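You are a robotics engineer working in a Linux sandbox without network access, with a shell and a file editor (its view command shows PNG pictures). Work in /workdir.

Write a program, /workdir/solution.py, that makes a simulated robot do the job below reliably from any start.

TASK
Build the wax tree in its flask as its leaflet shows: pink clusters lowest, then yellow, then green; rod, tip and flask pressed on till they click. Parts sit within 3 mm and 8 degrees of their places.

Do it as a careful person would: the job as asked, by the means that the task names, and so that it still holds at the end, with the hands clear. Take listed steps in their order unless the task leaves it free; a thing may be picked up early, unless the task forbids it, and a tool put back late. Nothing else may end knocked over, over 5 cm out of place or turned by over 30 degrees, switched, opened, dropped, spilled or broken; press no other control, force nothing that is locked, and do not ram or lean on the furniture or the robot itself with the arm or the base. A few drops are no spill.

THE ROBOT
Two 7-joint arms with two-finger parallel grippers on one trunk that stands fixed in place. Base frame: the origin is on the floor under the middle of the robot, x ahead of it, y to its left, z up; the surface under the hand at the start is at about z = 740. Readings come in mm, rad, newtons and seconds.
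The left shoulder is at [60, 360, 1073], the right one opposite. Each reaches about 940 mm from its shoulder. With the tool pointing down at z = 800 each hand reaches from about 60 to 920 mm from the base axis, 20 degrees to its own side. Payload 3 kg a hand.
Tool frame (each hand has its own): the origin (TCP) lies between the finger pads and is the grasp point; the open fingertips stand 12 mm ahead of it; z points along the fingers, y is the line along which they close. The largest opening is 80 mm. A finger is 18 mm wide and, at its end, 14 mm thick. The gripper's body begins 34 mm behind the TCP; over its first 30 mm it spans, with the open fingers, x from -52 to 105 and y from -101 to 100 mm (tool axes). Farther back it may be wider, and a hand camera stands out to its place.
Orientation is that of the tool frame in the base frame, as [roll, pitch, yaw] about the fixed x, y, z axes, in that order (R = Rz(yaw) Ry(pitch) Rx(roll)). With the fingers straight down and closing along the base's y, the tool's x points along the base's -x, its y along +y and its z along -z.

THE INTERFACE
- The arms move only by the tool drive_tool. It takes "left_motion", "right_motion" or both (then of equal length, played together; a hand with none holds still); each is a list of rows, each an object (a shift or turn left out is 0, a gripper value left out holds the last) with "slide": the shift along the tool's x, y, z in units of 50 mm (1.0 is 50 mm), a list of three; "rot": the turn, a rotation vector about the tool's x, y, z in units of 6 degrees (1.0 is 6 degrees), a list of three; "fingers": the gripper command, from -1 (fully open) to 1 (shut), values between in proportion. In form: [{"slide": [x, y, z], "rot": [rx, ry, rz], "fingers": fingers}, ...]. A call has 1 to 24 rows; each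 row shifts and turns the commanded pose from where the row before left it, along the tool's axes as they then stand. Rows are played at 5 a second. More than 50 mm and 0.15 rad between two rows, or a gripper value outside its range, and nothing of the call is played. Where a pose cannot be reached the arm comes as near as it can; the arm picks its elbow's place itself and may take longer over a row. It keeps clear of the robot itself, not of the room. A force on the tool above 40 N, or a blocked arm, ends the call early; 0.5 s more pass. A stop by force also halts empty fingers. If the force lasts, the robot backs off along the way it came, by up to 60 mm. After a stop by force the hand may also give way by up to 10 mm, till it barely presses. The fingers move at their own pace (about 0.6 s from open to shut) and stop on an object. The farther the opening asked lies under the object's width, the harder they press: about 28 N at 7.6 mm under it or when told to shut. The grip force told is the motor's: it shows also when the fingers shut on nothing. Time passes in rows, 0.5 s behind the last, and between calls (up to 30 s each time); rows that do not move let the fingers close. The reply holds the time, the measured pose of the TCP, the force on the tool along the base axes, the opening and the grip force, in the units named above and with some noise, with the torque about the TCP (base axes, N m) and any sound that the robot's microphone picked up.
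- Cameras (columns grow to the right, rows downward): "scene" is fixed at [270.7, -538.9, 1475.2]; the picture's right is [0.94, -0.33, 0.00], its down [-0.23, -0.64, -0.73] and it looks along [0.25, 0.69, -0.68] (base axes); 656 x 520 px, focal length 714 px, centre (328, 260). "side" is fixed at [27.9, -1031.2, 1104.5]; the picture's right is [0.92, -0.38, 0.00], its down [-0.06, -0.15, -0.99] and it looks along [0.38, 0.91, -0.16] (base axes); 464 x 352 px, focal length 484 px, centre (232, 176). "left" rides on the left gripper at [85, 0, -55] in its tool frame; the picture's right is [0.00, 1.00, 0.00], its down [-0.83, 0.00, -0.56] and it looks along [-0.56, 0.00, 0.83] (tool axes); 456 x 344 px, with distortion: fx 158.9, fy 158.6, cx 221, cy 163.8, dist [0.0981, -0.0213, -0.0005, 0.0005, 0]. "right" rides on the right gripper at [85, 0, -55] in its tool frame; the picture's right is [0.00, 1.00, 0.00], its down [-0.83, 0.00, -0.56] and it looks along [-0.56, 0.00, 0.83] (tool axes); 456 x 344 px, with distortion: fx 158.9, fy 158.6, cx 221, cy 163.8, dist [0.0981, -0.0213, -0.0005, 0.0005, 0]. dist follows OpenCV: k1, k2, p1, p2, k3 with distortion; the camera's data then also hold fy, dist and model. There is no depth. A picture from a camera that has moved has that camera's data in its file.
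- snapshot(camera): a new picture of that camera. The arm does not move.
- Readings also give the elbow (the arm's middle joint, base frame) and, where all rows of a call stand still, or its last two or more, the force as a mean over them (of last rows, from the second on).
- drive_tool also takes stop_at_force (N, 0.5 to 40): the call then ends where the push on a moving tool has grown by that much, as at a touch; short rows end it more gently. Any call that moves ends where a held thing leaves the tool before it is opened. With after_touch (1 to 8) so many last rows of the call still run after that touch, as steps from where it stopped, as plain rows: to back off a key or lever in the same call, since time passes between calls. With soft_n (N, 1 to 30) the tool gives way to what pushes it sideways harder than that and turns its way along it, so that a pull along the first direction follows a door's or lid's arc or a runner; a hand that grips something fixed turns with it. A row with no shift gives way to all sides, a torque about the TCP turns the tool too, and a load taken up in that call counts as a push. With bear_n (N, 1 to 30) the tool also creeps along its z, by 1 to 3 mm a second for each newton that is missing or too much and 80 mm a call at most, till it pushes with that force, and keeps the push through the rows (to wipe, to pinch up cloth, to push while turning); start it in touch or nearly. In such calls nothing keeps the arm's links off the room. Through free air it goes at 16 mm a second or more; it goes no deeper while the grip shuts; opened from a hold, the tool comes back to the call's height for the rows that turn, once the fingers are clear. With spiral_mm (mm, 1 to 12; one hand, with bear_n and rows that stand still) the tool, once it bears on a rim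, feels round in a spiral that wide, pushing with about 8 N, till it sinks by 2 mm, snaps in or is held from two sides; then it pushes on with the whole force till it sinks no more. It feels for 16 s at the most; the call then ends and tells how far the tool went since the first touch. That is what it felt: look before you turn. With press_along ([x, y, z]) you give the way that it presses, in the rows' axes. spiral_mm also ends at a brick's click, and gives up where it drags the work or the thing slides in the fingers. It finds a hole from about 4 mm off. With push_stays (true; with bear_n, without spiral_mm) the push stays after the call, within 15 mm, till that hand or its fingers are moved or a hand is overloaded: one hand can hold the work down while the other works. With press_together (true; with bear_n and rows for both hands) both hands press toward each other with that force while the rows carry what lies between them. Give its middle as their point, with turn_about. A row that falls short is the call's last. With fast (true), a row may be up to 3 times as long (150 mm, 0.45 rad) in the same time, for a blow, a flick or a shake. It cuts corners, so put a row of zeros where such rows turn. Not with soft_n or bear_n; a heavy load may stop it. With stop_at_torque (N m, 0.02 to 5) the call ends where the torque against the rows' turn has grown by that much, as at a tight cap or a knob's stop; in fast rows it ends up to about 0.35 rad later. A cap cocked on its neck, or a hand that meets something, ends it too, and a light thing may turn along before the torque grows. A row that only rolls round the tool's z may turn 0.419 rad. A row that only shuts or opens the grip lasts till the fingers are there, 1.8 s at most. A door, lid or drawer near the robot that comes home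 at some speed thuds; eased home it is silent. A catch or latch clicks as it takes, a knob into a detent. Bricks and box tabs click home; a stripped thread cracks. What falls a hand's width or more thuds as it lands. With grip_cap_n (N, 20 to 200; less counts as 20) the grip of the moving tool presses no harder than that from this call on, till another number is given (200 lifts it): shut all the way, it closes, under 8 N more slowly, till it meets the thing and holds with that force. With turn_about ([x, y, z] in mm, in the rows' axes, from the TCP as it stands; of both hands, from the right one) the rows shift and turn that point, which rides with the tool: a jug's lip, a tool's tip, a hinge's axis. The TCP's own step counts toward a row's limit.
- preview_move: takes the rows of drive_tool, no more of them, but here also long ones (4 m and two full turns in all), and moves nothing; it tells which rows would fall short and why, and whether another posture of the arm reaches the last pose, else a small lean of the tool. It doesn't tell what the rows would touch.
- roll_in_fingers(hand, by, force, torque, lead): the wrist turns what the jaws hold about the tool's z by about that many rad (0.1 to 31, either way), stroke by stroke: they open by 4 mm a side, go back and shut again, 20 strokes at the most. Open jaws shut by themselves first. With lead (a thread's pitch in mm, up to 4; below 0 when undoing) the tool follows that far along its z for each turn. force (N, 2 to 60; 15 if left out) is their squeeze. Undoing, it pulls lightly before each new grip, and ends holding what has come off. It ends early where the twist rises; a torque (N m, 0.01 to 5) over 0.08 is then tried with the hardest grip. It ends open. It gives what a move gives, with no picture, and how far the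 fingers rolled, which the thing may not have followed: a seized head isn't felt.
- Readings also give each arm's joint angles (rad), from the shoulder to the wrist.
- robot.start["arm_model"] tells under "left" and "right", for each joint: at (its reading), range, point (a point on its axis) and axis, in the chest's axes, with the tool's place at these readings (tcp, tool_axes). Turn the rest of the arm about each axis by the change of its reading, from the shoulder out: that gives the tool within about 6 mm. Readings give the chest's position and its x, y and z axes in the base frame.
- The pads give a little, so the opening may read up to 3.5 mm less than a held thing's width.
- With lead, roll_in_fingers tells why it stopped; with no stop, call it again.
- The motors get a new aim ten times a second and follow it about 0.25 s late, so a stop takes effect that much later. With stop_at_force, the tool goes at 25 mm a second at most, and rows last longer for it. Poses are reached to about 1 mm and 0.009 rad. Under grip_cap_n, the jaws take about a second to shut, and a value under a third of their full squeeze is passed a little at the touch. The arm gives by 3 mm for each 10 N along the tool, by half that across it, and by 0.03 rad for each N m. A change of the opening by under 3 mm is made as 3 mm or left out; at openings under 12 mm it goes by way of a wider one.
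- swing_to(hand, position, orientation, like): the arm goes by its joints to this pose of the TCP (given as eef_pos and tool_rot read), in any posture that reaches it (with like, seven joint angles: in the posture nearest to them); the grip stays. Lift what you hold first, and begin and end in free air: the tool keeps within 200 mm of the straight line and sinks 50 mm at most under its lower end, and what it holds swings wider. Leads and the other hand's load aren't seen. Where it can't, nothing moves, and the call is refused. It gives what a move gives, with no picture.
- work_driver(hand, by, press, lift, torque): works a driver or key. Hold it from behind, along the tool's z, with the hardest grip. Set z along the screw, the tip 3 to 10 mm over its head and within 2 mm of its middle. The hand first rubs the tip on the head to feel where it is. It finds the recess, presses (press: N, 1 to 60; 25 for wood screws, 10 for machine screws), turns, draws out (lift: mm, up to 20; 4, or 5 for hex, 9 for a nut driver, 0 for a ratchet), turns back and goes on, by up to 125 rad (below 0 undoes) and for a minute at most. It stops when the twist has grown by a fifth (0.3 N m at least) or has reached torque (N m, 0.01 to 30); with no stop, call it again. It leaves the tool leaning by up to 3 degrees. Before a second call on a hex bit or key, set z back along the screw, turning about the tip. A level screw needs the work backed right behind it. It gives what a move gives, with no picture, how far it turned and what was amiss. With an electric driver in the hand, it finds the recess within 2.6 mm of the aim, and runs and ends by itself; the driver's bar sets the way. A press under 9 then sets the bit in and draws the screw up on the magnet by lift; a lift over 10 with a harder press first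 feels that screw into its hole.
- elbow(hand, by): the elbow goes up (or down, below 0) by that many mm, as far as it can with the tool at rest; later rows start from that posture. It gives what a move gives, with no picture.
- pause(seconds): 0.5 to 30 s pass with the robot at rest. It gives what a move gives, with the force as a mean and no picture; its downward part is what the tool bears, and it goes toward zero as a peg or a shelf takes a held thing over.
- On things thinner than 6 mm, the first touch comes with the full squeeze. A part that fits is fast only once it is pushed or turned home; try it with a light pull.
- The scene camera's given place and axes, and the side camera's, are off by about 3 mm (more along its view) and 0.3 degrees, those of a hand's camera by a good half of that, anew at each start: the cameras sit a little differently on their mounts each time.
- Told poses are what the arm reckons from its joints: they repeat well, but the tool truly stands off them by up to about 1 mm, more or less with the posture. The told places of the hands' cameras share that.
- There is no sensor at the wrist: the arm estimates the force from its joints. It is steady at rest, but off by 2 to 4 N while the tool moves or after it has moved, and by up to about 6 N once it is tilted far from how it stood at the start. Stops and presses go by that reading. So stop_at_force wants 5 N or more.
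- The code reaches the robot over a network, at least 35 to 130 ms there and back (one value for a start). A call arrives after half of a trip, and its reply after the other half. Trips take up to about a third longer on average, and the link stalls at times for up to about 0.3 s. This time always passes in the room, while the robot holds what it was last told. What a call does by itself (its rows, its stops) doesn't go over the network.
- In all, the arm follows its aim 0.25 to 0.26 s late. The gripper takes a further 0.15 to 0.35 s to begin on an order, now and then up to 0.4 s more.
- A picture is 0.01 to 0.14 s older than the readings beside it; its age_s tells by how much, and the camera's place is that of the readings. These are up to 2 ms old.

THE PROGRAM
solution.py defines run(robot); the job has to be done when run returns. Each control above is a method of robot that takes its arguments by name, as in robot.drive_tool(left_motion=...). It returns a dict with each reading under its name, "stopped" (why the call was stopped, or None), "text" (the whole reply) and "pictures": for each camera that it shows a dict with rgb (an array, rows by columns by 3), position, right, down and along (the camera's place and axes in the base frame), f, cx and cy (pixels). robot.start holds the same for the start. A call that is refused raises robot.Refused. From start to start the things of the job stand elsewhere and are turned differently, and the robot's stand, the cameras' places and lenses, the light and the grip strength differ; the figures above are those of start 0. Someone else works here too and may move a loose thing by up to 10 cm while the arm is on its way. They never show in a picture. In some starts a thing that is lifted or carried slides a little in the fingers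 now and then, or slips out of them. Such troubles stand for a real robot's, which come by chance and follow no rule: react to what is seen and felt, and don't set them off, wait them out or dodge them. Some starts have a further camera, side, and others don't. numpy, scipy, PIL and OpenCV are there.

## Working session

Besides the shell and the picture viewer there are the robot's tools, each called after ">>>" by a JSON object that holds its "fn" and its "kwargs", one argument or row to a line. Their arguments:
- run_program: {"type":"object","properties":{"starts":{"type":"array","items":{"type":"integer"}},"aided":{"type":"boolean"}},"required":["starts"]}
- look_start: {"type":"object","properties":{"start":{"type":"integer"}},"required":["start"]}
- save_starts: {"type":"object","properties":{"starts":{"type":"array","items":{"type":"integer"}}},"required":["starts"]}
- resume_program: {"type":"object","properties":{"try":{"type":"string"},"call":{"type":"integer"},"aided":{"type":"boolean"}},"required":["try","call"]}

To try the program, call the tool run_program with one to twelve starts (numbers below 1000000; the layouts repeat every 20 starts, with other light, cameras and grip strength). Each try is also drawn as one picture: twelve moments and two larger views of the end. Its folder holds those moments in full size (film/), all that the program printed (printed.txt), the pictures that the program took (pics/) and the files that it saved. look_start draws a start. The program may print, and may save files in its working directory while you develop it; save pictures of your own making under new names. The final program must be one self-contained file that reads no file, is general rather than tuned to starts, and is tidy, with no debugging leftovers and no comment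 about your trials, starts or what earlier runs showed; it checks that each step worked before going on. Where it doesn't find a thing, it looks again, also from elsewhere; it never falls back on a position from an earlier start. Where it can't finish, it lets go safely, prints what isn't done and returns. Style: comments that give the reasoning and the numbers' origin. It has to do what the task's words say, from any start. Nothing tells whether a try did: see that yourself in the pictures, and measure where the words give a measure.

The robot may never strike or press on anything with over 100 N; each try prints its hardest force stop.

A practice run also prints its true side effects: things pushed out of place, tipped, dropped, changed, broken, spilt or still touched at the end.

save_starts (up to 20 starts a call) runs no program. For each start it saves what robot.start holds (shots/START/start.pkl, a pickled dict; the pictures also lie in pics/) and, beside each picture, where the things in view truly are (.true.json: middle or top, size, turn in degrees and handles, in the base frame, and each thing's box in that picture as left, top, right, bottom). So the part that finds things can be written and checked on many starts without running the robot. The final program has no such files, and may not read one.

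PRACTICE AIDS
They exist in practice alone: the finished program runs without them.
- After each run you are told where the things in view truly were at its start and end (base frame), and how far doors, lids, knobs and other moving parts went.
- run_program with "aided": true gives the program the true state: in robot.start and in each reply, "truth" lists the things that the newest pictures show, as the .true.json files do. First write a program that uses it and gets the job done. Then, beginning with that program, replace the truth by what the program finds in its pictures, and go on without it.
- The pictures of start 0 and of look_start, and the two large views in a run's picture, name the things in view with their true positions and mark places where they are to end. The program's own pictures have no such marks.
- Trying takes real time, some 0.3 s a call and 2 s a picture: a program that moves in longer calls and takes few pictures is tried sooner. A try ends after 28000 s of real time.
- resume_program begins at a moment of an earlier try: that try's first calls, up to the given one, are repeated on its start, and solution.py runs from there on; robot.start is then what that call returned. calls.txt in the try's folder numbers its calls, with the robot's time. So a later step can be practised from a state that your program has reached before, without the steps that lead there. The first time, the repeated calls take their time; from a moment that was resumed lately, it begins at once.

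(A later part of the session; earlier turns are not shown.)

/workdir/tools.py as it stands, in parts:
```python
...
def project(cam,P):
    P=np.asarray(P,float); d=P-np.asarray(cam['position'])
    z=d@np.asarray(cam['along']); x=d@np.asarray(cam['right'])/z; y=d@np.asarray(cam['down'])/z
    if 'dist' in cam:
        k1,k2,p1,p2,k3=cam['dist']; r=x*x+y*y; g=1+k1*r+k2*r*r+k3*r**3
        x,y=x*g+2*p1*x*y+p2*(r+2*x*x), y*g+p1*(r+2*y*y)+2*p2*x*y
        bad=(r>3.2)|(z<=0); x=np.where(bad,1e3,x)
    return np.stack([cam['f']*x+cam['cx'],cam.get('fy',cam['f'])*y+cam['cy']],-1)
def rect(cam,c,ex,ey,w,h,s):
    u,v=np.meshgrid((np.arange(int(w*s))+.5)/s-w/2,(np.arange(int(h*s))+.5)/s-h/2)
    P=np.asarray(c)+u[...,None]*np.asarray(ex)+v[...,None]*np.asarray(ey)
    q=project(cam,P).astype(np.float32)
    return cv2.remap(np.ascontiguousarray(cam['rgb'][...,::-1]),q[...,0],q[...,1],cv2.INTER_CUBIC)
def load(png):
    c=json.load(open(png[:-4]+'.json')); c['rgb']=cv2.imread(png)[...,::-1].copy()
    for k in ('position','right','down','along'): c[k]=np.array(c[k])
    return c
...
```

View /workdir/v/a.png

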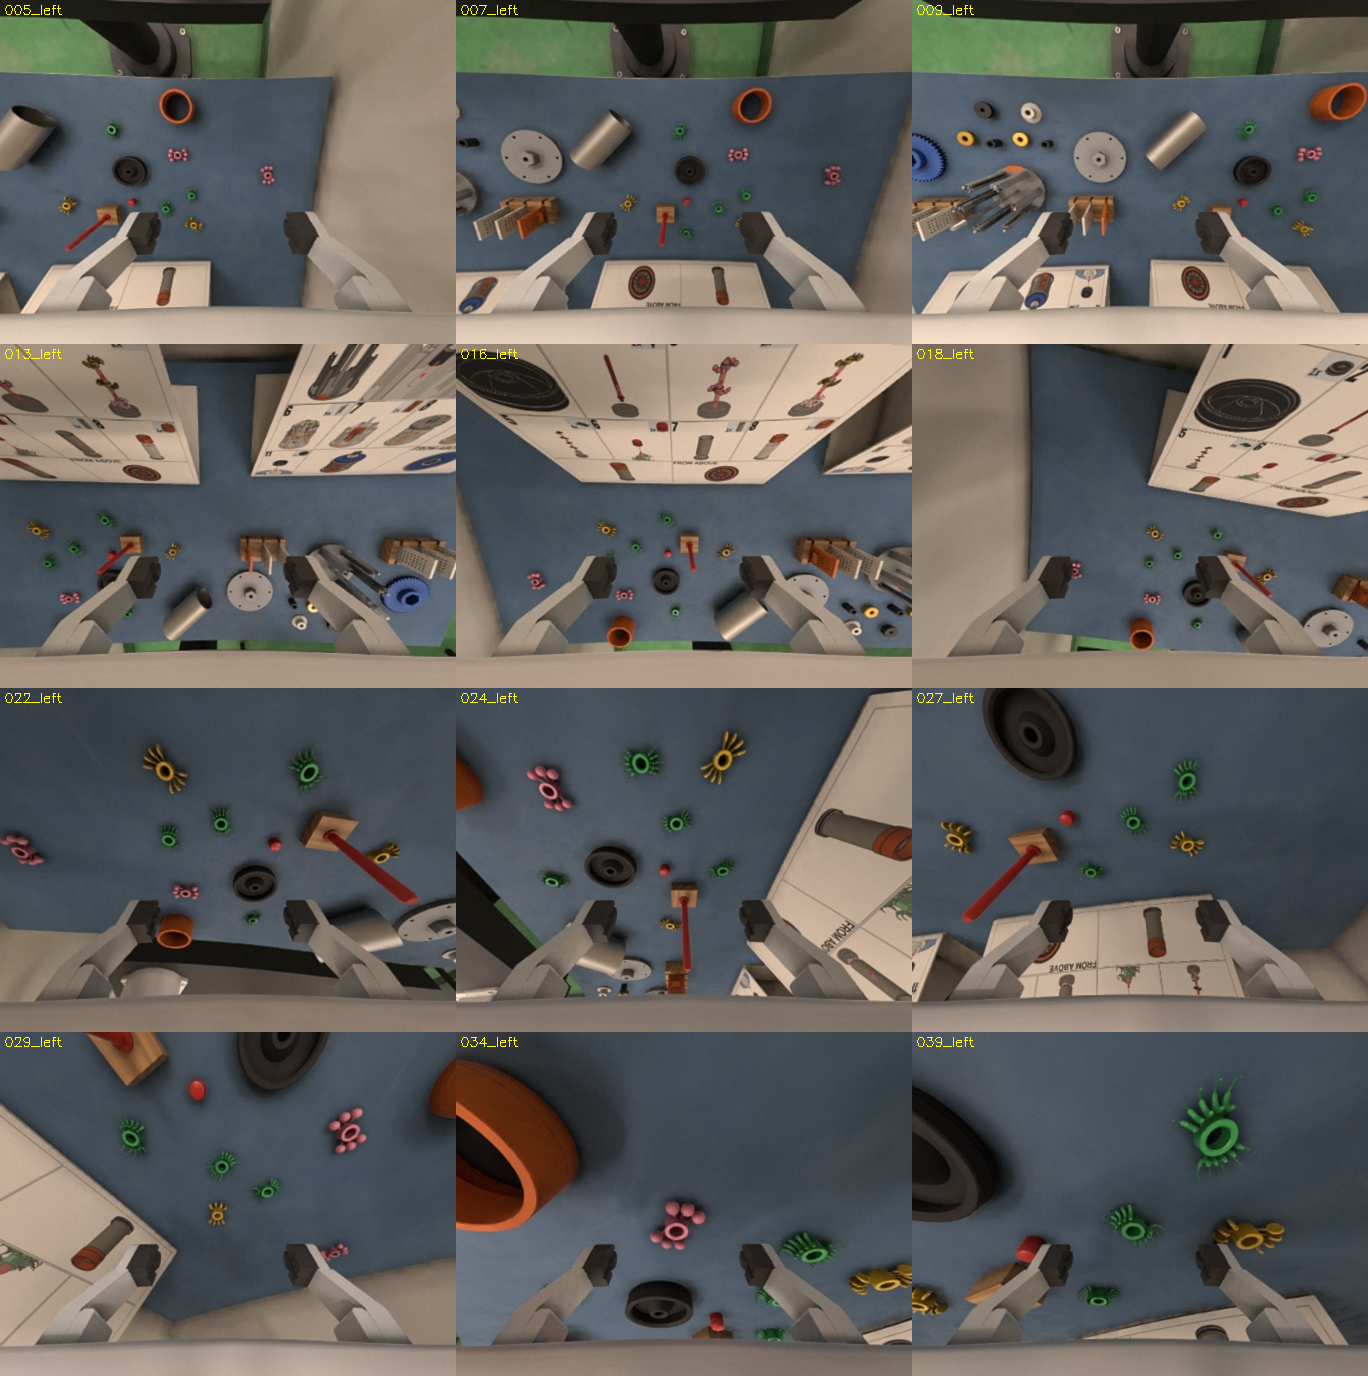

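```bash
cd /workdir && cat > ds.py <<'E'
import pickle,glob,numpy as np
def data():
    D={}
    for f in sorted(glob.glob('/workdir/runs/022_start*/data.pkl')):
        D[int(f.split('start')[1].split('/')[0])]=pickle.load(open(f,'rb'))
    return D
E
python3 - <<'E'
from ds import *; from tools import *
D=data()
rows=[]
for nm in ('bead','disc','earr','tip','base','sleeve'):
    c=[]
    for s,d in D.items():
        for tag,h,cam,T,pose,w in d:
            for t in T:
                if nm in t['name']:
                    P=np.array(t['centre']); q=project(cam,P); v=P-cam['position']
                    if 40<q[0]<416 and 30<q[1]<205: c.append((np.linalg.norm(v),np.degrees(np.arctan2(np.hypot(*v[:2]),-v[2])),cam,P,t))
    ims=[]
    for lo,hi in ((0,20),(20,35),(35,45),(45,55),(55,62),(62,80)):
        k=sorted([x for x in c if lo<=x[1]<hi],key=lambda x:x[0])
        if not k: ims.append(np.zeros((220,220,3),np.uint8)); continue
        _,a,cam,P,t=k[0]; v=P-cam['position']; v/=np.linalg.norm(v); ex=np.cross(v,[0,0,1]); ex/=np.linalg.norm(ex); ey=np.cross(v,ex)
        S=55 if nm in('bead','disc','earr') else 27.5 if nm=='tip' else 88
        im=rect(cam,P,ex,ey,S,S,220/S)[:220,:220]; im=cv2.resize(im,(220,220)); im=np.clip(im*1.5,0,255).astype(np.uint8)
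        cv2.putText(im,'%d %d %d'%(a,k[0][0],(t['yaw']-np.degrees(np.arctan2(ex[1],ex[0])))%180),(2,12),0,.4,(255,255,255)); ims.append(im)
    rows.append(np.hstack(ims))
cv2.imwrite('v/a.png',np.vstack(rows))
E
```

```text
(no output)
```

View /workdir/v/a.png

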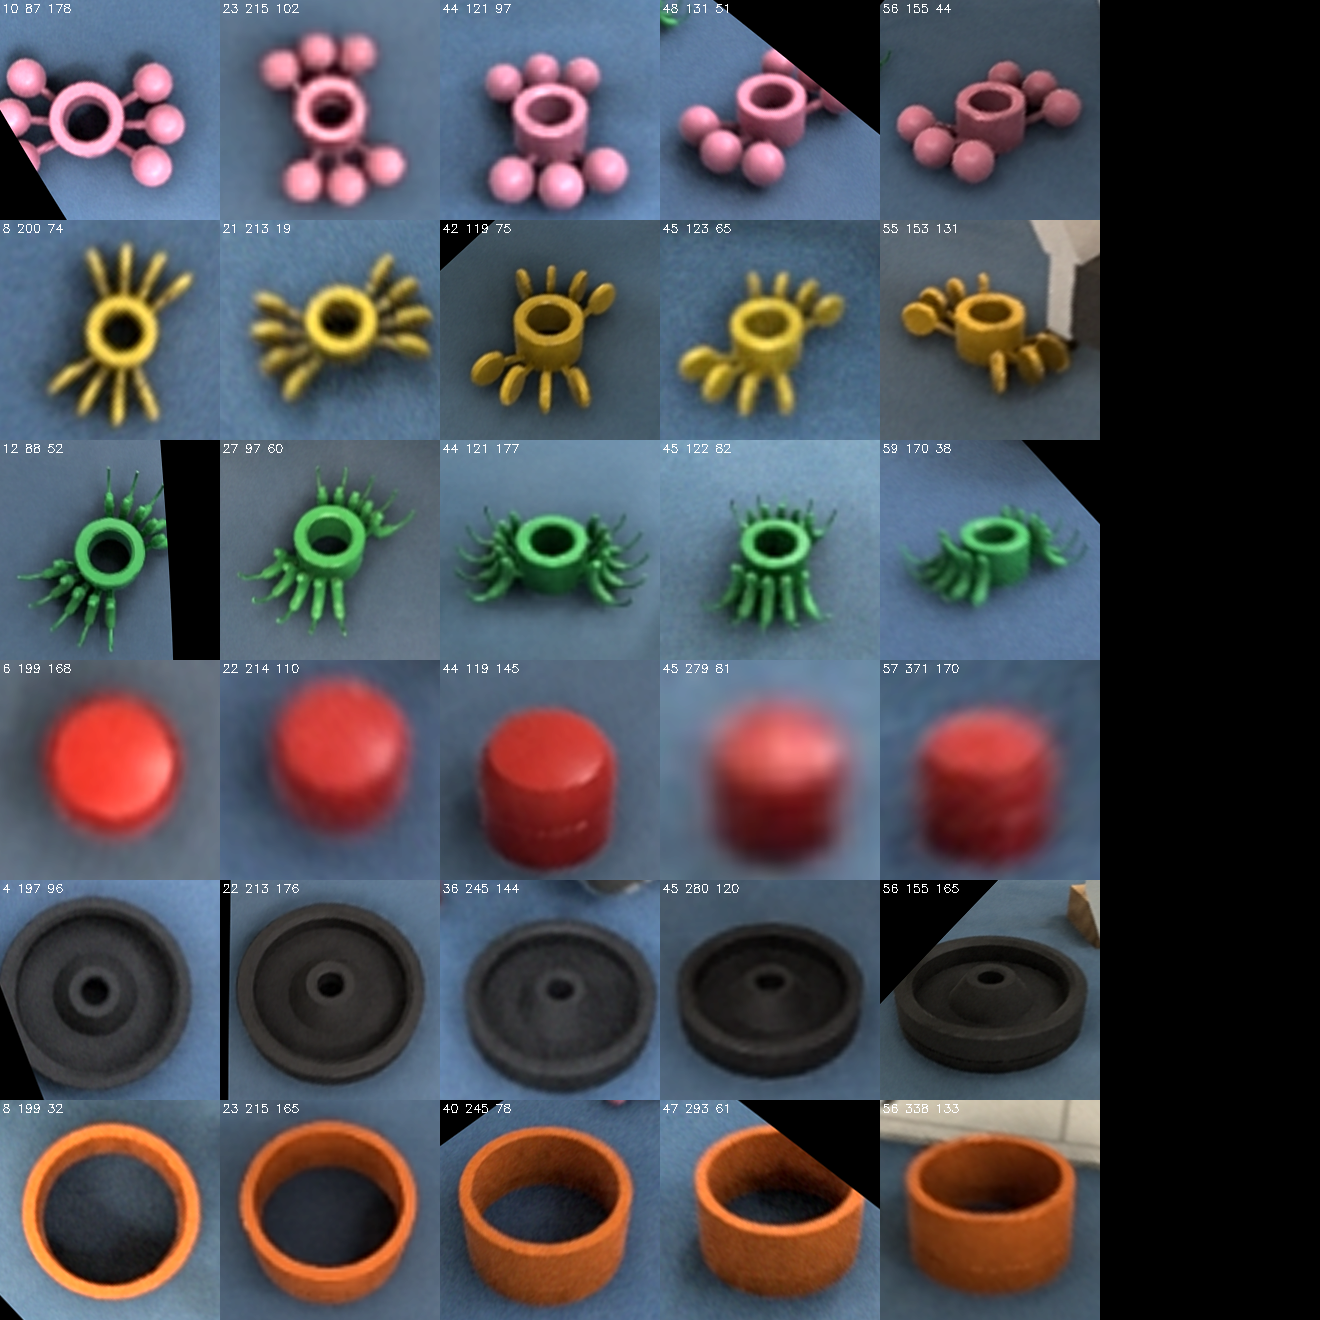

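```bash
mkdir -p /workdir/src && cd /workdir && cat > src/a_head.py <<'E'
"""Builds the wax tree in its flask, in the order of the leaflet.

    1 base   2 rod, pressed in   3 two pink   4 two yellow   5 four green clusters,
    each a quarter turn from the one below   6 tip, pressed on   7 flask, pressed on   8 sleeve

Parts are found by fitting their outlines to the hand camera's pictures. Every grip is chosen from
many by its clearance from the other things, and every step is looked at before the next begins.
Lengths are in mm and angles in rad, in the base frame unless a comment says otherwise.
"""
import itertools

import cv2
import numpy as np
from scipy import ndimage
from scipy.spatial.transform import Rotation

TABLE = 740.0                      # height of the table top, given with the robot
UP = np.array([0.0, 0.0, 1.0])
DOWN = np.diag([-1.0, 1.0, -1.0])  # tool axes with the fingers down, closing along the base's y
deg = np.radians


class Unfinished(Exception):
    """The job cannot go on."""


def turn(vector):
    return Rotation.from_rotvec(vector).as_matrix()


def turn_of(matrix):
    return Rotation.from_matrix(matrix).as_rotvec()


def wrap(angle, period=2 * np.pi):
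    return (angle + period / 2) % period - period / 2


def pose(position, axes=np.eye(3)):
    frame = np.eye(4)
    frame[:3, :3], frame[:3, 3] = axes, position
    return frame


def shifted(frame, shift):
    return pose(shift) @ frame


def place(frame, points):
    return points @ frame[:3, :3].T + frame[:3, 3]


def yaw_of(frame):
    return np.arctan2(frame[1, 0], frame[0, 0])


def hand_axes(yaw, pitch=0.0):
    """Fingers down and turned by yaw; a pitch above 0 leans the hand so that its camera rises."""
    return turn(yaw * UP) @ DOWN @ turn([0, pitch, 0])
E
cat > src/b_shapes.py <<'E'


# ---------------------------------------------------------------------------------------- shapes
# A shape is a list of convex pieces, each given by its corners. The sizes are measured on the
# parts. A part's origin is the middle of its foot; a cluster's long axis is its x.

def circle(radius, z, count=20):
    angles = np.arange(count) * 2 * np.pi / count
    return np.stack([radius * np.cos(angles), radius * np.sin(angles), np.full(count, z)], 1)


def cylinder(radius, foot, top, count=20):
    return np.vstack([circle(radius, foot, count), circle(radius, top, count)])


def tube(outer, inner, height, count):
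    rings = np.stack([circle(r, z, count) for r in (outer, inner) for z in (0, height)], 1)
    return [np.vstack([rings[i - 1], rings[i]]) for i in range(count)]


def box(xs, ys, zs):
    return np.array(list(itertools.product(xs, ys, zs)), float)


def upright_disc(middle, radius, thickness):
    return cylinder(radius, -thickness / 2, thickness / 2, 12)[:, [0, 2, 1]] + middle


def ball(middle, radius):
    return np.vstack([circle(radius * np.cos(a), radius * np.sin(a), 10)
                      for a in deg([-70, -35, 0, 35, 70])]) + middle


def cluster(pattern, angles):
    """A hub with a fan of like patterns on either side."""
    return tube(8.5, 5.75, 11, 12) + [piece @ turn(deg(side + angle) * UP).T
                                      for side in (0, 180) for angle in angles for piece in pattern]


STALK = box((8, 14), (-0.8, 0.8), (4.7, 6.3))
HOOK = [box((9, 14), (-1.2, 1.2), (4, 9)), box((13, 17.5), (-1.1, 1.1), (1.5, 5)),
        box((17, 22), (-0.3, 0.3), (2, 3))]
ROD_LENGTH, FLASK_LENGTH, FLASK_RADIUS = 111.0, 126.0, 30.0
SHAPES = {
    'pink': cluster([STALK, ball([18.3, 0, 5.5], 4.8)], (-33, 0, 33)),
    'yellow': cluster([STALK, upright_disc([18, 0, 5.5], 4.9, 2.3)], (-36, -12, 12, 36)),
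    'green': cluster(HOOK, (-35, -17.5, 0, 17.5, 35)),
    'base': [cylinder(36.5, 0, 12, 32)],
    'rod': [np.vstack([cylinder(5.25, 0, 103, 12), circle(3.8, ROD_LENGTH, 12)]),
            cylinder(8.5, 10, 14)],
    'tip': [cylinder(8.35, 0, 15)],
    'flask': [cylinder(FLASK_RADIUS, 0, FLASK_LENGTH, 32)],
    'sleeve': tube(32.5, 27.5, 34, 24),
}


def finger_shape(opening):
    """The two fingers in the tool's axes: a pad, and an arm that slopes out to the body."""
    finger = [box((-9, 9), (0, 14), (-6, 12)),
              np.vstack([box((-9, 9), (1, 15), (-4,)), box((-11, 11), (8, 27), (-34,))])]
    return [(piece + [0, opening / 2, 0]) * [1, side, 1] for piece in finger for side in (1, -1)]


BODY = [np.vstack([box((-18, 18), (-102, 102), (-34,)), box((-31, 31), (-102, 102), (-80, -100))]),
        box((-52, -28), (-15, 15), (-82, -45)),                                  # plug
        box((74, 110), (-18, 18), (-82, -46)),                                   # camera
        np.vstack([box((25,), (-9, 9), (-99, -91)), box((80,), (-9, 9), (-74, -66))]),  # its stalk
        box((-30, 30), (0, 90), (-150, -110)),                                   # wrist socket
        cylinder(48, -265, -100, 8)]                                             # wrist
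E
cat > t1.py <<'E'
exec(open('src/a_head.py').read()); exec(open('src/b_shapes.py').read())
from ds import *; from tools import project
KIND={'bead':'pink','disc':'yellow','earring':'green','sprue base':'base','sprue rod':'rod','wax tip':'tip','casting':'flask','flask sleeve':'sleeve'}
def tpose(t):
    k=[v for n,v in KIND.items() if t['name'].startswith(n)]
    if not k: return None,None
    k=k[0]; c=np.array(t['centre'],float); R=turn(deg(t['yaw'])*UP)
    if k=='flask' and t['tilt']>45:
        R=R@turn([0,np.pi/2,0]); return k,pose(c-R[:,2]*63,R)
    return k,pose([c[0],c[1],t['foot_top_z'][0]],R)
def draw(cam,pieces,F):
    m=np.zeros(cam['rgb'].shape[:2],np.uint8)
    for p in pieces:
        q=project(cam,place(F,p))
        if np.abs(q).max()>2000: continue
        cv2.fillConvexPoly(m,cv2.convexHull(np.round(q*16).astype(np.int32)),1,shift=4)
    return m
if __name__=='__main__':
    D=data(); S={}; ims=[]
    for s,d in D.items():
        for tag,h,cam,T,(p,R),w in d:
            rgb=cam['rgb'].astype(float)+4
            fm=cv2.dilate(draw(cam,finger_shape(w),pose(p,R)),np.ones((7,7))); fm[300:]=1
            ms=[(k,draw(cam,SHAPES[k],F)) for k,F in map(tpose,T) if k]
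            allm=sum(cv2.dilate(m,np.ones((5,5))) for k,m in ms)
            from tools import onz
            uv=np.stack(np.meshgrid(np.arange(456),np.arange(344)),-1)[::4,::4]; G=onz(cam,uv,740)
            rod=[t for x in d for t in x[3] if 'rod' in t['name']][0]['centre']
            ok=(G[...,0]>rod[0]-280)&(G[...,0]<rod[0]+130)&(G[...,1]>rod[1]-200)&(G[...,1]<rod[1]+480)&(fm[::4,::4]==0)&(allm[::4,::4]==0)
            tb=np.median(rgb[::4,::4][ok],0)
            if tag=='survey' and len(ims)<400: ims.append((s,tb.round()))
            Lg=np.log(rgb/tb); f=np.stack([Lg[...,0]-Lg[...,1],Lg[...,2]-Lg[...,1],Lg.mean(-1)],-1)
            S.setdefault('table',[]).append(f[::4,::4][ok][::20])
            for k,m in ms:
                e=(cv2.erode(m,np.ones((4,4)))>0)&(fm==0)&(allm==1); x=f[e]
                S.setdefault(k,[]).append(x[::max(1,len(x)//60)])
            if s==105 and tag=='near':
                im=cv2.resize(cam['rgb'][...,::-1],None,fx=2,fy=2,interpolation=cv2.INTER_CUBIC)
                for m in [draw(cam,finger_shape(w),pose(p,R))]+[m for k,m in ms]:
                    cv2.drawContours(im,cv2.findContours(cv2.resize(m,None,fx=2,fy=2,interpolation=0),cv2.RETR_LIST,1)[0],-1,(255,255,0))
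                ov=im
    print([ (s,list(t)) for s,t in ims[::3]])
    col=dict(table=(255,128,0),pink=(200,150,255),yellow=(0,255,255),green=(0,255,0),base=(90,90,90),rod=(0,0,255),tip=(60,60,255),flask=(255,255,255),sleeve=(0,128,255))
    P=np.zeros((688,688,3),np.uint8); Q=np.zeros((400,1600,3),np.uint8)
    for g in np.arange(-2,3.1,.5):
        cv2.line(P,(int(230+g*150),0),(int(230+g*150),688),(40,40,40)); cv2.line(P,(0,int(150-g*150)),(688,int(150-g*150)),(40,40,40))
    for k in ['flask','base','table','pink','yellow','green','rod','tip','sleeve']:
        x=np.vstack(S[k]); print(k,len(x),[np.percentile(x[:,i],[2,10,50,90,98]).round(2).tolist() for i in range(3)])
        P[np.clip((150-x[:,1]*150).astype(int),0,687),np.clip((230+x[:,0]*150).astype(int),0,687)]=col[k]
    cv2.imwrite('v/a.png',np.hstack([ov,P]))
E
python3 t1.py
```

```text
[(100, [np.float64(66.0), np.float64(82.0), np.float64(95.0)]), (100, [np.float64(64.0), np.float64(80.0), np.float64(92.0)]), (101, [np.float64(65.0), np.float64(80.0), np.float64(96.0)]), (101, [np.float64(63.0), np.float64(78.0), np.float64(93.0)]), (105, [np.float64(80.0), np.float64(92.0), np.float64(104.0)]), (105, [np.float64(71.0), np.float64(81.0), np.float64(91.0)]), (107, [np.float64(63.0), np.float64(82.0), np.float64(104.0)]), (107, [np.float64(60.0), np.float64(76.0), np.float64(96.0)]), (109, [np.float64(69.0), np.float64(91.0), np.float64(114.0)]), (109, [np.float64(60.0), np.float64(79.0), np.float64(99.0)]), (111, [np.float64(84.0), np.float64(108.0), np.float64(137.0)]), (111, [np.float64(87.0), np.float64(113.0), np.float64(142.0)]), (113, [np.float64(72.0), np.float64(94.0), np.float64(111.0)]), (113, [np.float64(67.0), np.float64(86.0), np.float64(101.0)]), (114, [np.float64(62.0), np.float64(83.0), np.float64(102.0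)]), (114, [np.float64(65.0), np.float64(87.0), np.float64(106.0)]), (116, [np.float64(77.0), np.float64(100.0), np.float64(116.0)]), (116, [np.float64(74.0), np.float64(95.0), np.float64(110.0)]), (119, [np.float64(69.0), np.float64(92.0), np.float64(111.0)]), (119, [np.float64(68.0), np.float64(89.0), np.float64(108.0)])]
flask 7097 [[0.04, 0.17, 0.27, 0.3, 0.32], [-0.33, -0.3, -0.25, -0.15, -0.03], [-1.07, -0.55, 0.26, 0.71, 0.88]]
base 8095 [[0.1, 0.19, 0.25, 0.3, 0.36], [-0.31, -0.25, -0.2, -0.14, -0.07], [-2.11, -1.59, -0.98, -0.59, -0.36]]
table 32499 [[-0.05, -0.03, 0.0, 0.04, 0.22], [-0.16, -0.03, -0.0, 0.02, 0.04], [-0.45, -0.18, 0.0, 0.15, 0.24]]
pink 14342 [[0.24, 0.5, 0.69, 0.87, 1.1], [-0.11, -0.09, -0.05, 0.01, 0.08], [-0.96, -0.5, 0.08, 0.45, 0.6]]
yellow 15798 [[0.1, 0.29, 0.41, 0.5, 0.58], [-2.66, -1.8, -0.94, -0.41, -0.1], [-1.43, -0.91, -0.23, 0.29, 0.46]]
green 30136 [[-1.65, -0.95, -0.47, -0.2, -0.07], [-1.41, -0.95, -0.66, -0.34, -0.13], [-2.01, -1.14, -0.42, 0.07, 0.27]]
rod 8735 [[0.21, 0.5, 1.24, 1.59, 1.72], [-0.7, -0.56, -0.28, -0.06, -0.01], [-1.2, -0.85, -0.46, 0.05, 0.34]]
tip 7441 [[0.05, 0.37, 1.19, 1.49, 1.64], [-0.35, -0.31, -0.2, -0.02, 0.02], [-1.2, -0.88, -0.22, 0.06, 0.27]]
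sleeve 8407 [[0.2, 0.71, 0.93, 1.12, 1.29], [-1.65, -1.23, -0.95, -0.46, -0.08], [-1.81, -1.26, -0.62, 0.08, 0.23]]
```

View /workdir/v/a.png

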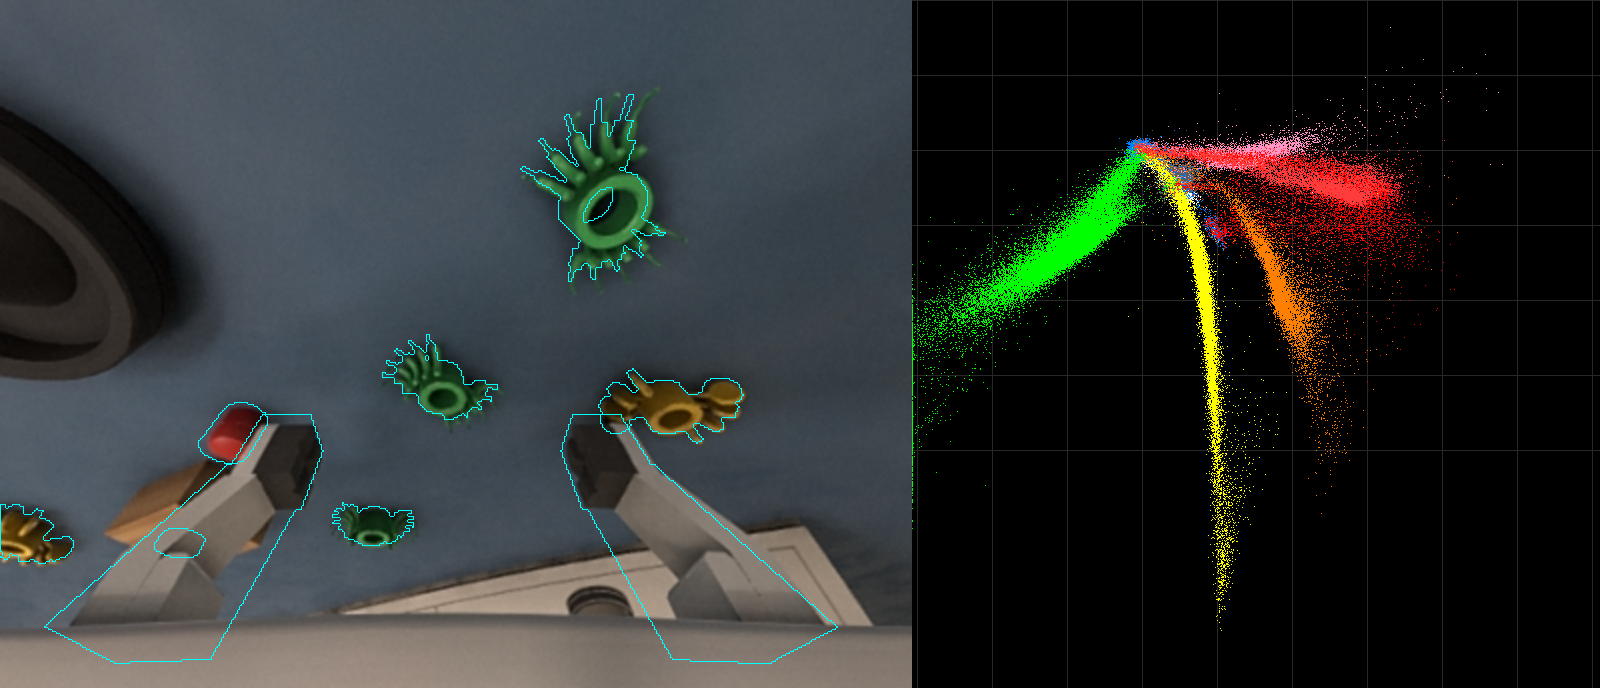

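```bash
cd /workdir
cat > src/c_vision.py <<'E'


# ---------------------------------------------------------------------------------------- vision
# Colours are told by their tint against the table's: (log red/green, log blue/green) less that of
# the table in the same picture, which takes out the light and the camera's cast. For each wax or
# rubber colour: the range of the tint's direction in degrees, and the strengths over which a pixel
# goes from table to part. Measured tints: pink (0.7, 0), red (1.35, -0.3), orange (1, -1),
# yellow (0.45, -1.3), green (-0.55, -0.7), and GREY for steel, black rubber and the walls.
TINTS = {'pink': (-25, 25, 0.15, 0.5), 'rod': (-30, 10, 0.35, 0.95), 'tip': (-30, 10, 0.35, 0.95),
         'sleeve': (-56, -32, 0.45, 0.95), 'yellow': (-92, -54, 0.3, 0.75),
         'green': (-165, -102, 0.12, 0.55)}
GREY = np.array([0.26, -0.22])
ALIKE = [{'pink', 'rod', 'tip'}, {'base', 'flask'}]    # too near in tint to be told apart at an edge


def ramp(value, low, high):
    return np.clip((value - low) / (high - low), 0, 1).astype(np.float32)


class Part:
    """A part of the kit and where it is. state: 'loose', 'held' or 'built'."""

    def __init__(self, kind, frame, shape=None):
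        self.kind, self.frame, self.state = kind, frame, 'loose'
        self.shape = SHAPES[kind] if shape is None else shape

    def corners(self):
        return place(self.frame, np.vstack(self.shape))

    def middle(self):
        own = np.vstack(self.shape)
        return place(self.frame, (own.min(0) + own.max(0)) / 2)


class View:
    """One picture of a hand camera, with the fingers masked."""

    def __init__(self, picture, tool, opening, mount):
        self.picture, self.masks = picture, {}
        self.size = np.array(picture['rgb'].shape[1::-1])
        self.remount(mount)
        hand = [place(tool, piece) for piece in finger_shape(opening)]
        self.open = cv2.dilate(self.draw(hand), np.ones((5, 5))) == 0
        palm = self.project(place(tool, box((18,), (-100, -50, 0, 50, 100), (-34,))))
        self.open[int(palm[:, 1].min()) - 6:] = False

        # The table is the commonest bluish tint among what lies below the camera.
        logs = np.log(picture['rgb'].astype(np.float32) + 4)
        tint, shade = logs[..., [0, 2]] - logs[..., 1:2], logs.mean(2)
        bluish = self.open & (tint[..., 1] - tint[..., 0] > 0.12) & (tint[..., 1] > 0.02)
        bluish = bluish if bluish.any() else self.open
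        counts, us, vs = np.histogram2d(*tint[bluish].T, bins=60, range=[[-0.8, 0.4], [-0.4, 0.8]])
        i, j = np.unravel_index(ndimage.gaussian_filter(counts, 1).argmax(), counts.shape)
        table = self.open & (np.linalg.norm(tint - [us[i] + 0.01, vs[j] + 0.01], axis=2) < 0.08)
        table = table if table.any() else bluish
        self.tint = tint - np.median(tint[table], axis=0)
        self.shade = shade - np.median(shade[table])

    def remount(self, mount):
        """mount: the camera's shift and turn from its told place, in its own axes."""
        told = np.array([self.picture[name] for name in ('right', 'down', 'along')], float)
        self.position = np.asarray(self.picture['position']) + mount[:3] @ told
        self.axes = turn(mount[3:]) @ told

    def project(self, points):
        camera = self.picture
        local = (points - self.position) @ self.axes.T
        # What lies far outside the picture is drawn in to where the lens model still holds.
        depth = np.maximum(local[..., 2], np.hypot(local[..., 0], local[..., 1]) / 1.9 + 1e-6)
        x, y = local[..., 0] / depth, local[..., 1] / depth
        k1, k2, p1, p2, k3 = camera.get('dist', np.zeros(5))
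        rr = x * x + y * y
        gain = 1 + rr * (k1 + rr * (k2 + rr * k3))
        x, y = (x * gain + 2 * p1 * x * y + p2 * (rr + 2 * x * x),
                y * gain + p1 * (rr + 2 * y * y) + 2 * p2 * x * y)
        return np.stack([camera['f'] * x + camera['cx'],
                         camera.get('fy', camera['f']) * y + camera['cy']], -1)

    def draw(self, pieces, corner=(0, 0), size=None, fine=1):
        """How far the pieces cover each pixel of a window, drawn `fine` times finer."""
        width, height = self.size if size is None else size
        canvas = np.zeros((height * fine, width * fine), np.uint8)
        if pieces:
            pixels = (self.project(np.vstack(pieces)) - corner + 0.5) * fine - 0.5
            pixels = np.round(pixels * 16).astype(np.int32)
            for piece in np.split(pixels, np.cumsum([len(piece) for piece in pieces])[:-1]):
                cv2.fillConvexPoly(canvas, cv2.convexHull(piece), 255, shift=4)
        canvas = cv2.resize(canvas, (int(width), int(height)), interpolation=cv2.INTER_AREA)
        return canvas.astype(np.float32) / 255

    def mask(self, kind):
        """For each pixel, from 0 to 1, how far it has the colour of that kind of part."""
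        if kind not in self.masks:
            strength = np.linalg.norm(self.tint, axis=2)
            if kind in TINTS:
                first, last, low, high = TINTS[kind]
                hue = np.degrees(np.arctan2(self.tint[..., 1], self.tint[..., 0]))
                mask = ramp(strength, low, high) * ramp(np.minimum(hue - first, last - hue), -2, 3)
            elif kind == 'table':
                mask = ramp(strength, 0.16, 0.08)
            else:
                grey = ramp(np.linalg.norm(self.tint - GREY, axis=2), 0.27, 0.13)
                mask = grey * ramp(self.shade, -0.15, -0.4) if kind == 'base' else grey
            self.masks[kind] = mask * self.open
        return self.masks[kind]

    def sample(self, image, points):
        """The image's values where the points show; 0 outside of it."""
        pixels = self.project(points)
        return ndimage.map_coordinates(image.astype(np.float32),
                                       [pixels[..., 1], pixels[..., 0]], order=1)


class Window:
    """The piece of a view round one part, without what may hide the part or be taken for it."""

    def __init__(self, view, part, others, reach):
        self.view, self.shape = view, part.shape
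        corners = part.corners()
        pixels = view.project(corners)
        self.scale = view.picture['f'] / np.linalg.norm(part.middle() - view.position)   # px a mm
        border = reach * self.scale + 4
        self.corner = np.clip(pixels.min(0) - border, 0, view.size - 2).astype(int)
        end = np.clip(pixels.max(0) + border, self.corner + 2, view.size).astype(int)
        self.size = end - self.corner
        self.fine = int(np.clip(320 // self.size.max(), 2, 5))
        alike = next((kinds for kinds in ALIKE if part.kind in kinds), {part.kind})
        hiding = [place(other.frame, piece) for other in others if other is not part
                  and (other.kind in alike or other.corners()[:, 2].max() > corners[:, 2].min() + 3)
                  for piece in other.shape]
        area = np.s_[self.corner[1]:end[1], self.corner[0]:end[0]]
        hidden = cv2.dilate(view.draw(hiding, self.corner, self.size), np.ones((5, 5))) > 0
        self.known = (view.open[area] & ~hidden).astype(np.float32)
        self.colour = view.mask(part.kind)[area] * self.known
        whole = np.ptp(pixels, axis=0).prod()
        framed = np.ptp(np.clip(pixels, 0, view.size), axis=0).prod() / max(whole, 1)
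        outline = self.outline(part.frame)
        self.seen = framed * (outline * self.known).sum() / max(outline.sum(), 1)

    def outline(self, frame):
        return self.view.draw([place(frame, piece) for piece in self.shape],
                              self.corner, self.size, self.fine)

    def misfit(self, frame, blur):
        return cv2.GaussianBlur(self.outline(frame) * self.known - self.colour, (0, 0), blur).ravel()

    def overlap(self, frame):
        """Common area of outline and colour over their mean area: 1 for a perfect fit."""
        drawn, colour = (cv2.GaussianBlur(image, (0, 0), 1.0)
                         for image in (self.outline(frame) * self.known, self.colour))
        return 2 * np.minimum(drawn, colour).sum() / max(drawn.sum() + colour.sum(), 1)


def fit(part, views, others, free='xyw', reach=6.0):
    """Moves the part till its outline covers its colour in the views. Returns the overlap,
    or None where no view shows enough of it.

    free: x, y, z for shifts along and u, v, w for turns about the base axes.
    reach: about how far the part may be off.
    """
    windows = [Window(view, part, others, reach) for view in views]
    windows = [window for window in windows if window.seen > 0.3]
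    if not windows:
        return None
    scale = max(window.scale for window in windows)
    middle, radius = part.middle(), np.ptp(part.corners(), axis=0).max() / 2
    # A step of one unit moves the outline by about half a pixel.
    units = np.diag([1, 1, 1, 1 / radius, 1 / radius, 1 / radius]) * 0.5 / scale
    units = units[['xyzuvw'.index(name) for name in free]]

    def moved(steps):
        change = steps @ units
        return pose(middle + change[:3], turn(change[3:])) @ shifted(part.frame, -middle)

    def misfit(steps, blur):
        return np.concatenate([window.misfit(moved(steps), blur) for window in windows])

    steps = np.zeros(len(free))
    for blur in (max(1.5, reach * scale / 2), 1.0):       # Gauss-Newton, blurred at first
        for _ in range(6):
            rest = misfit(steps, blur)
            slopes = np.stack([misfit(steps + unit, blur) - misfit(steps - unit, blur)
                               for unit in np.eye(len(free))], 1) / 2
            normal = slopes.T @ slopes
            step = np.linalg.solve(normal + np.eye(len(free)) * (1e-3 * normal.max() + 1e-6),
                                   -slopes.T @ rest)
            steps += np.clip(step, -4 * blur, 4 * blur)
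            if np.abs(step).max() < 0.15 * blur:
                break
    part.frame = moved(steps)
    return float(np.average([window.overlap(part.frame) for window in windows],
                            weights=[window.seen * window.scale for window in windows]))
E
cat > tb.py <<'E'
import glob,time
for f in sorted(glob.glob('/workdir/src/[a-y]_*.py')): exec(compile(open(f).read(),f,'exec'))
from ds import *
np.set_printoptions(precision=2,suppress=True,linewidth=170)
KIND={'bead':'pink','disc':'yellow','earring':'green','sprue base':'base','sprue rod':'rod','wax tip':'tip','casting':'flask','flask sleeve':'sleeve'}
def tpart(t):
    k=[v for n,v in KIND.items() if t['name'].startswith(n)]
    if not k: return None
    k=k[0]; c=np.array(t['centre'],float); R=turn(deg(t['yaw'])*UP)
    if k=='flask' and t['tilt']>45:
        R=R@turn([0,np.pi/2,0]); return Part(k,pose(c-R[:,2]*63,R))
    return Part(k,pose([c[0],c[1],t['foot_top_z'][0]],R))
def tparts(T): return [p for p in map(tpart,T) if p]
def mkview(o,mount=np.zeros(6)): return View(o[2],pose(*o[4]),o[5],mount)
E
cat > t2.py <<'E'
exec(open('tb.py').read())
D=data(); ims=[]
col=dict(table=(90,50,0),pink=(200,150,255),yellow=(0,255,255),green=(0,255,0),base=(60,60,160),rod=(0,0,255),flask=(160,160,160),sleeve=(0,128,255))
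for s,i in ((105,1),(105,7),(107,1),(107,-2),(116,2),(111,-2)):
    v=mkview(D[s][i]); im=np.zeros((344,456,3))
    for k in ('table','flask','base','pink','rod','yellow','green','sleeve'):
        m=v.mask(k)[...,None]; im=im*(1-m)+m*np.array(col[k])
    ims.append(np.vstack([v.picture['rgb'][...,::-1],im.astype(np.uint8)]))
cv2.imwrite('v/a.png',np.vstack([np.hstack(ims[:3]),np.hstack(ims[3:])]))
E
python3 t2.py
```

```text
(no output)
```

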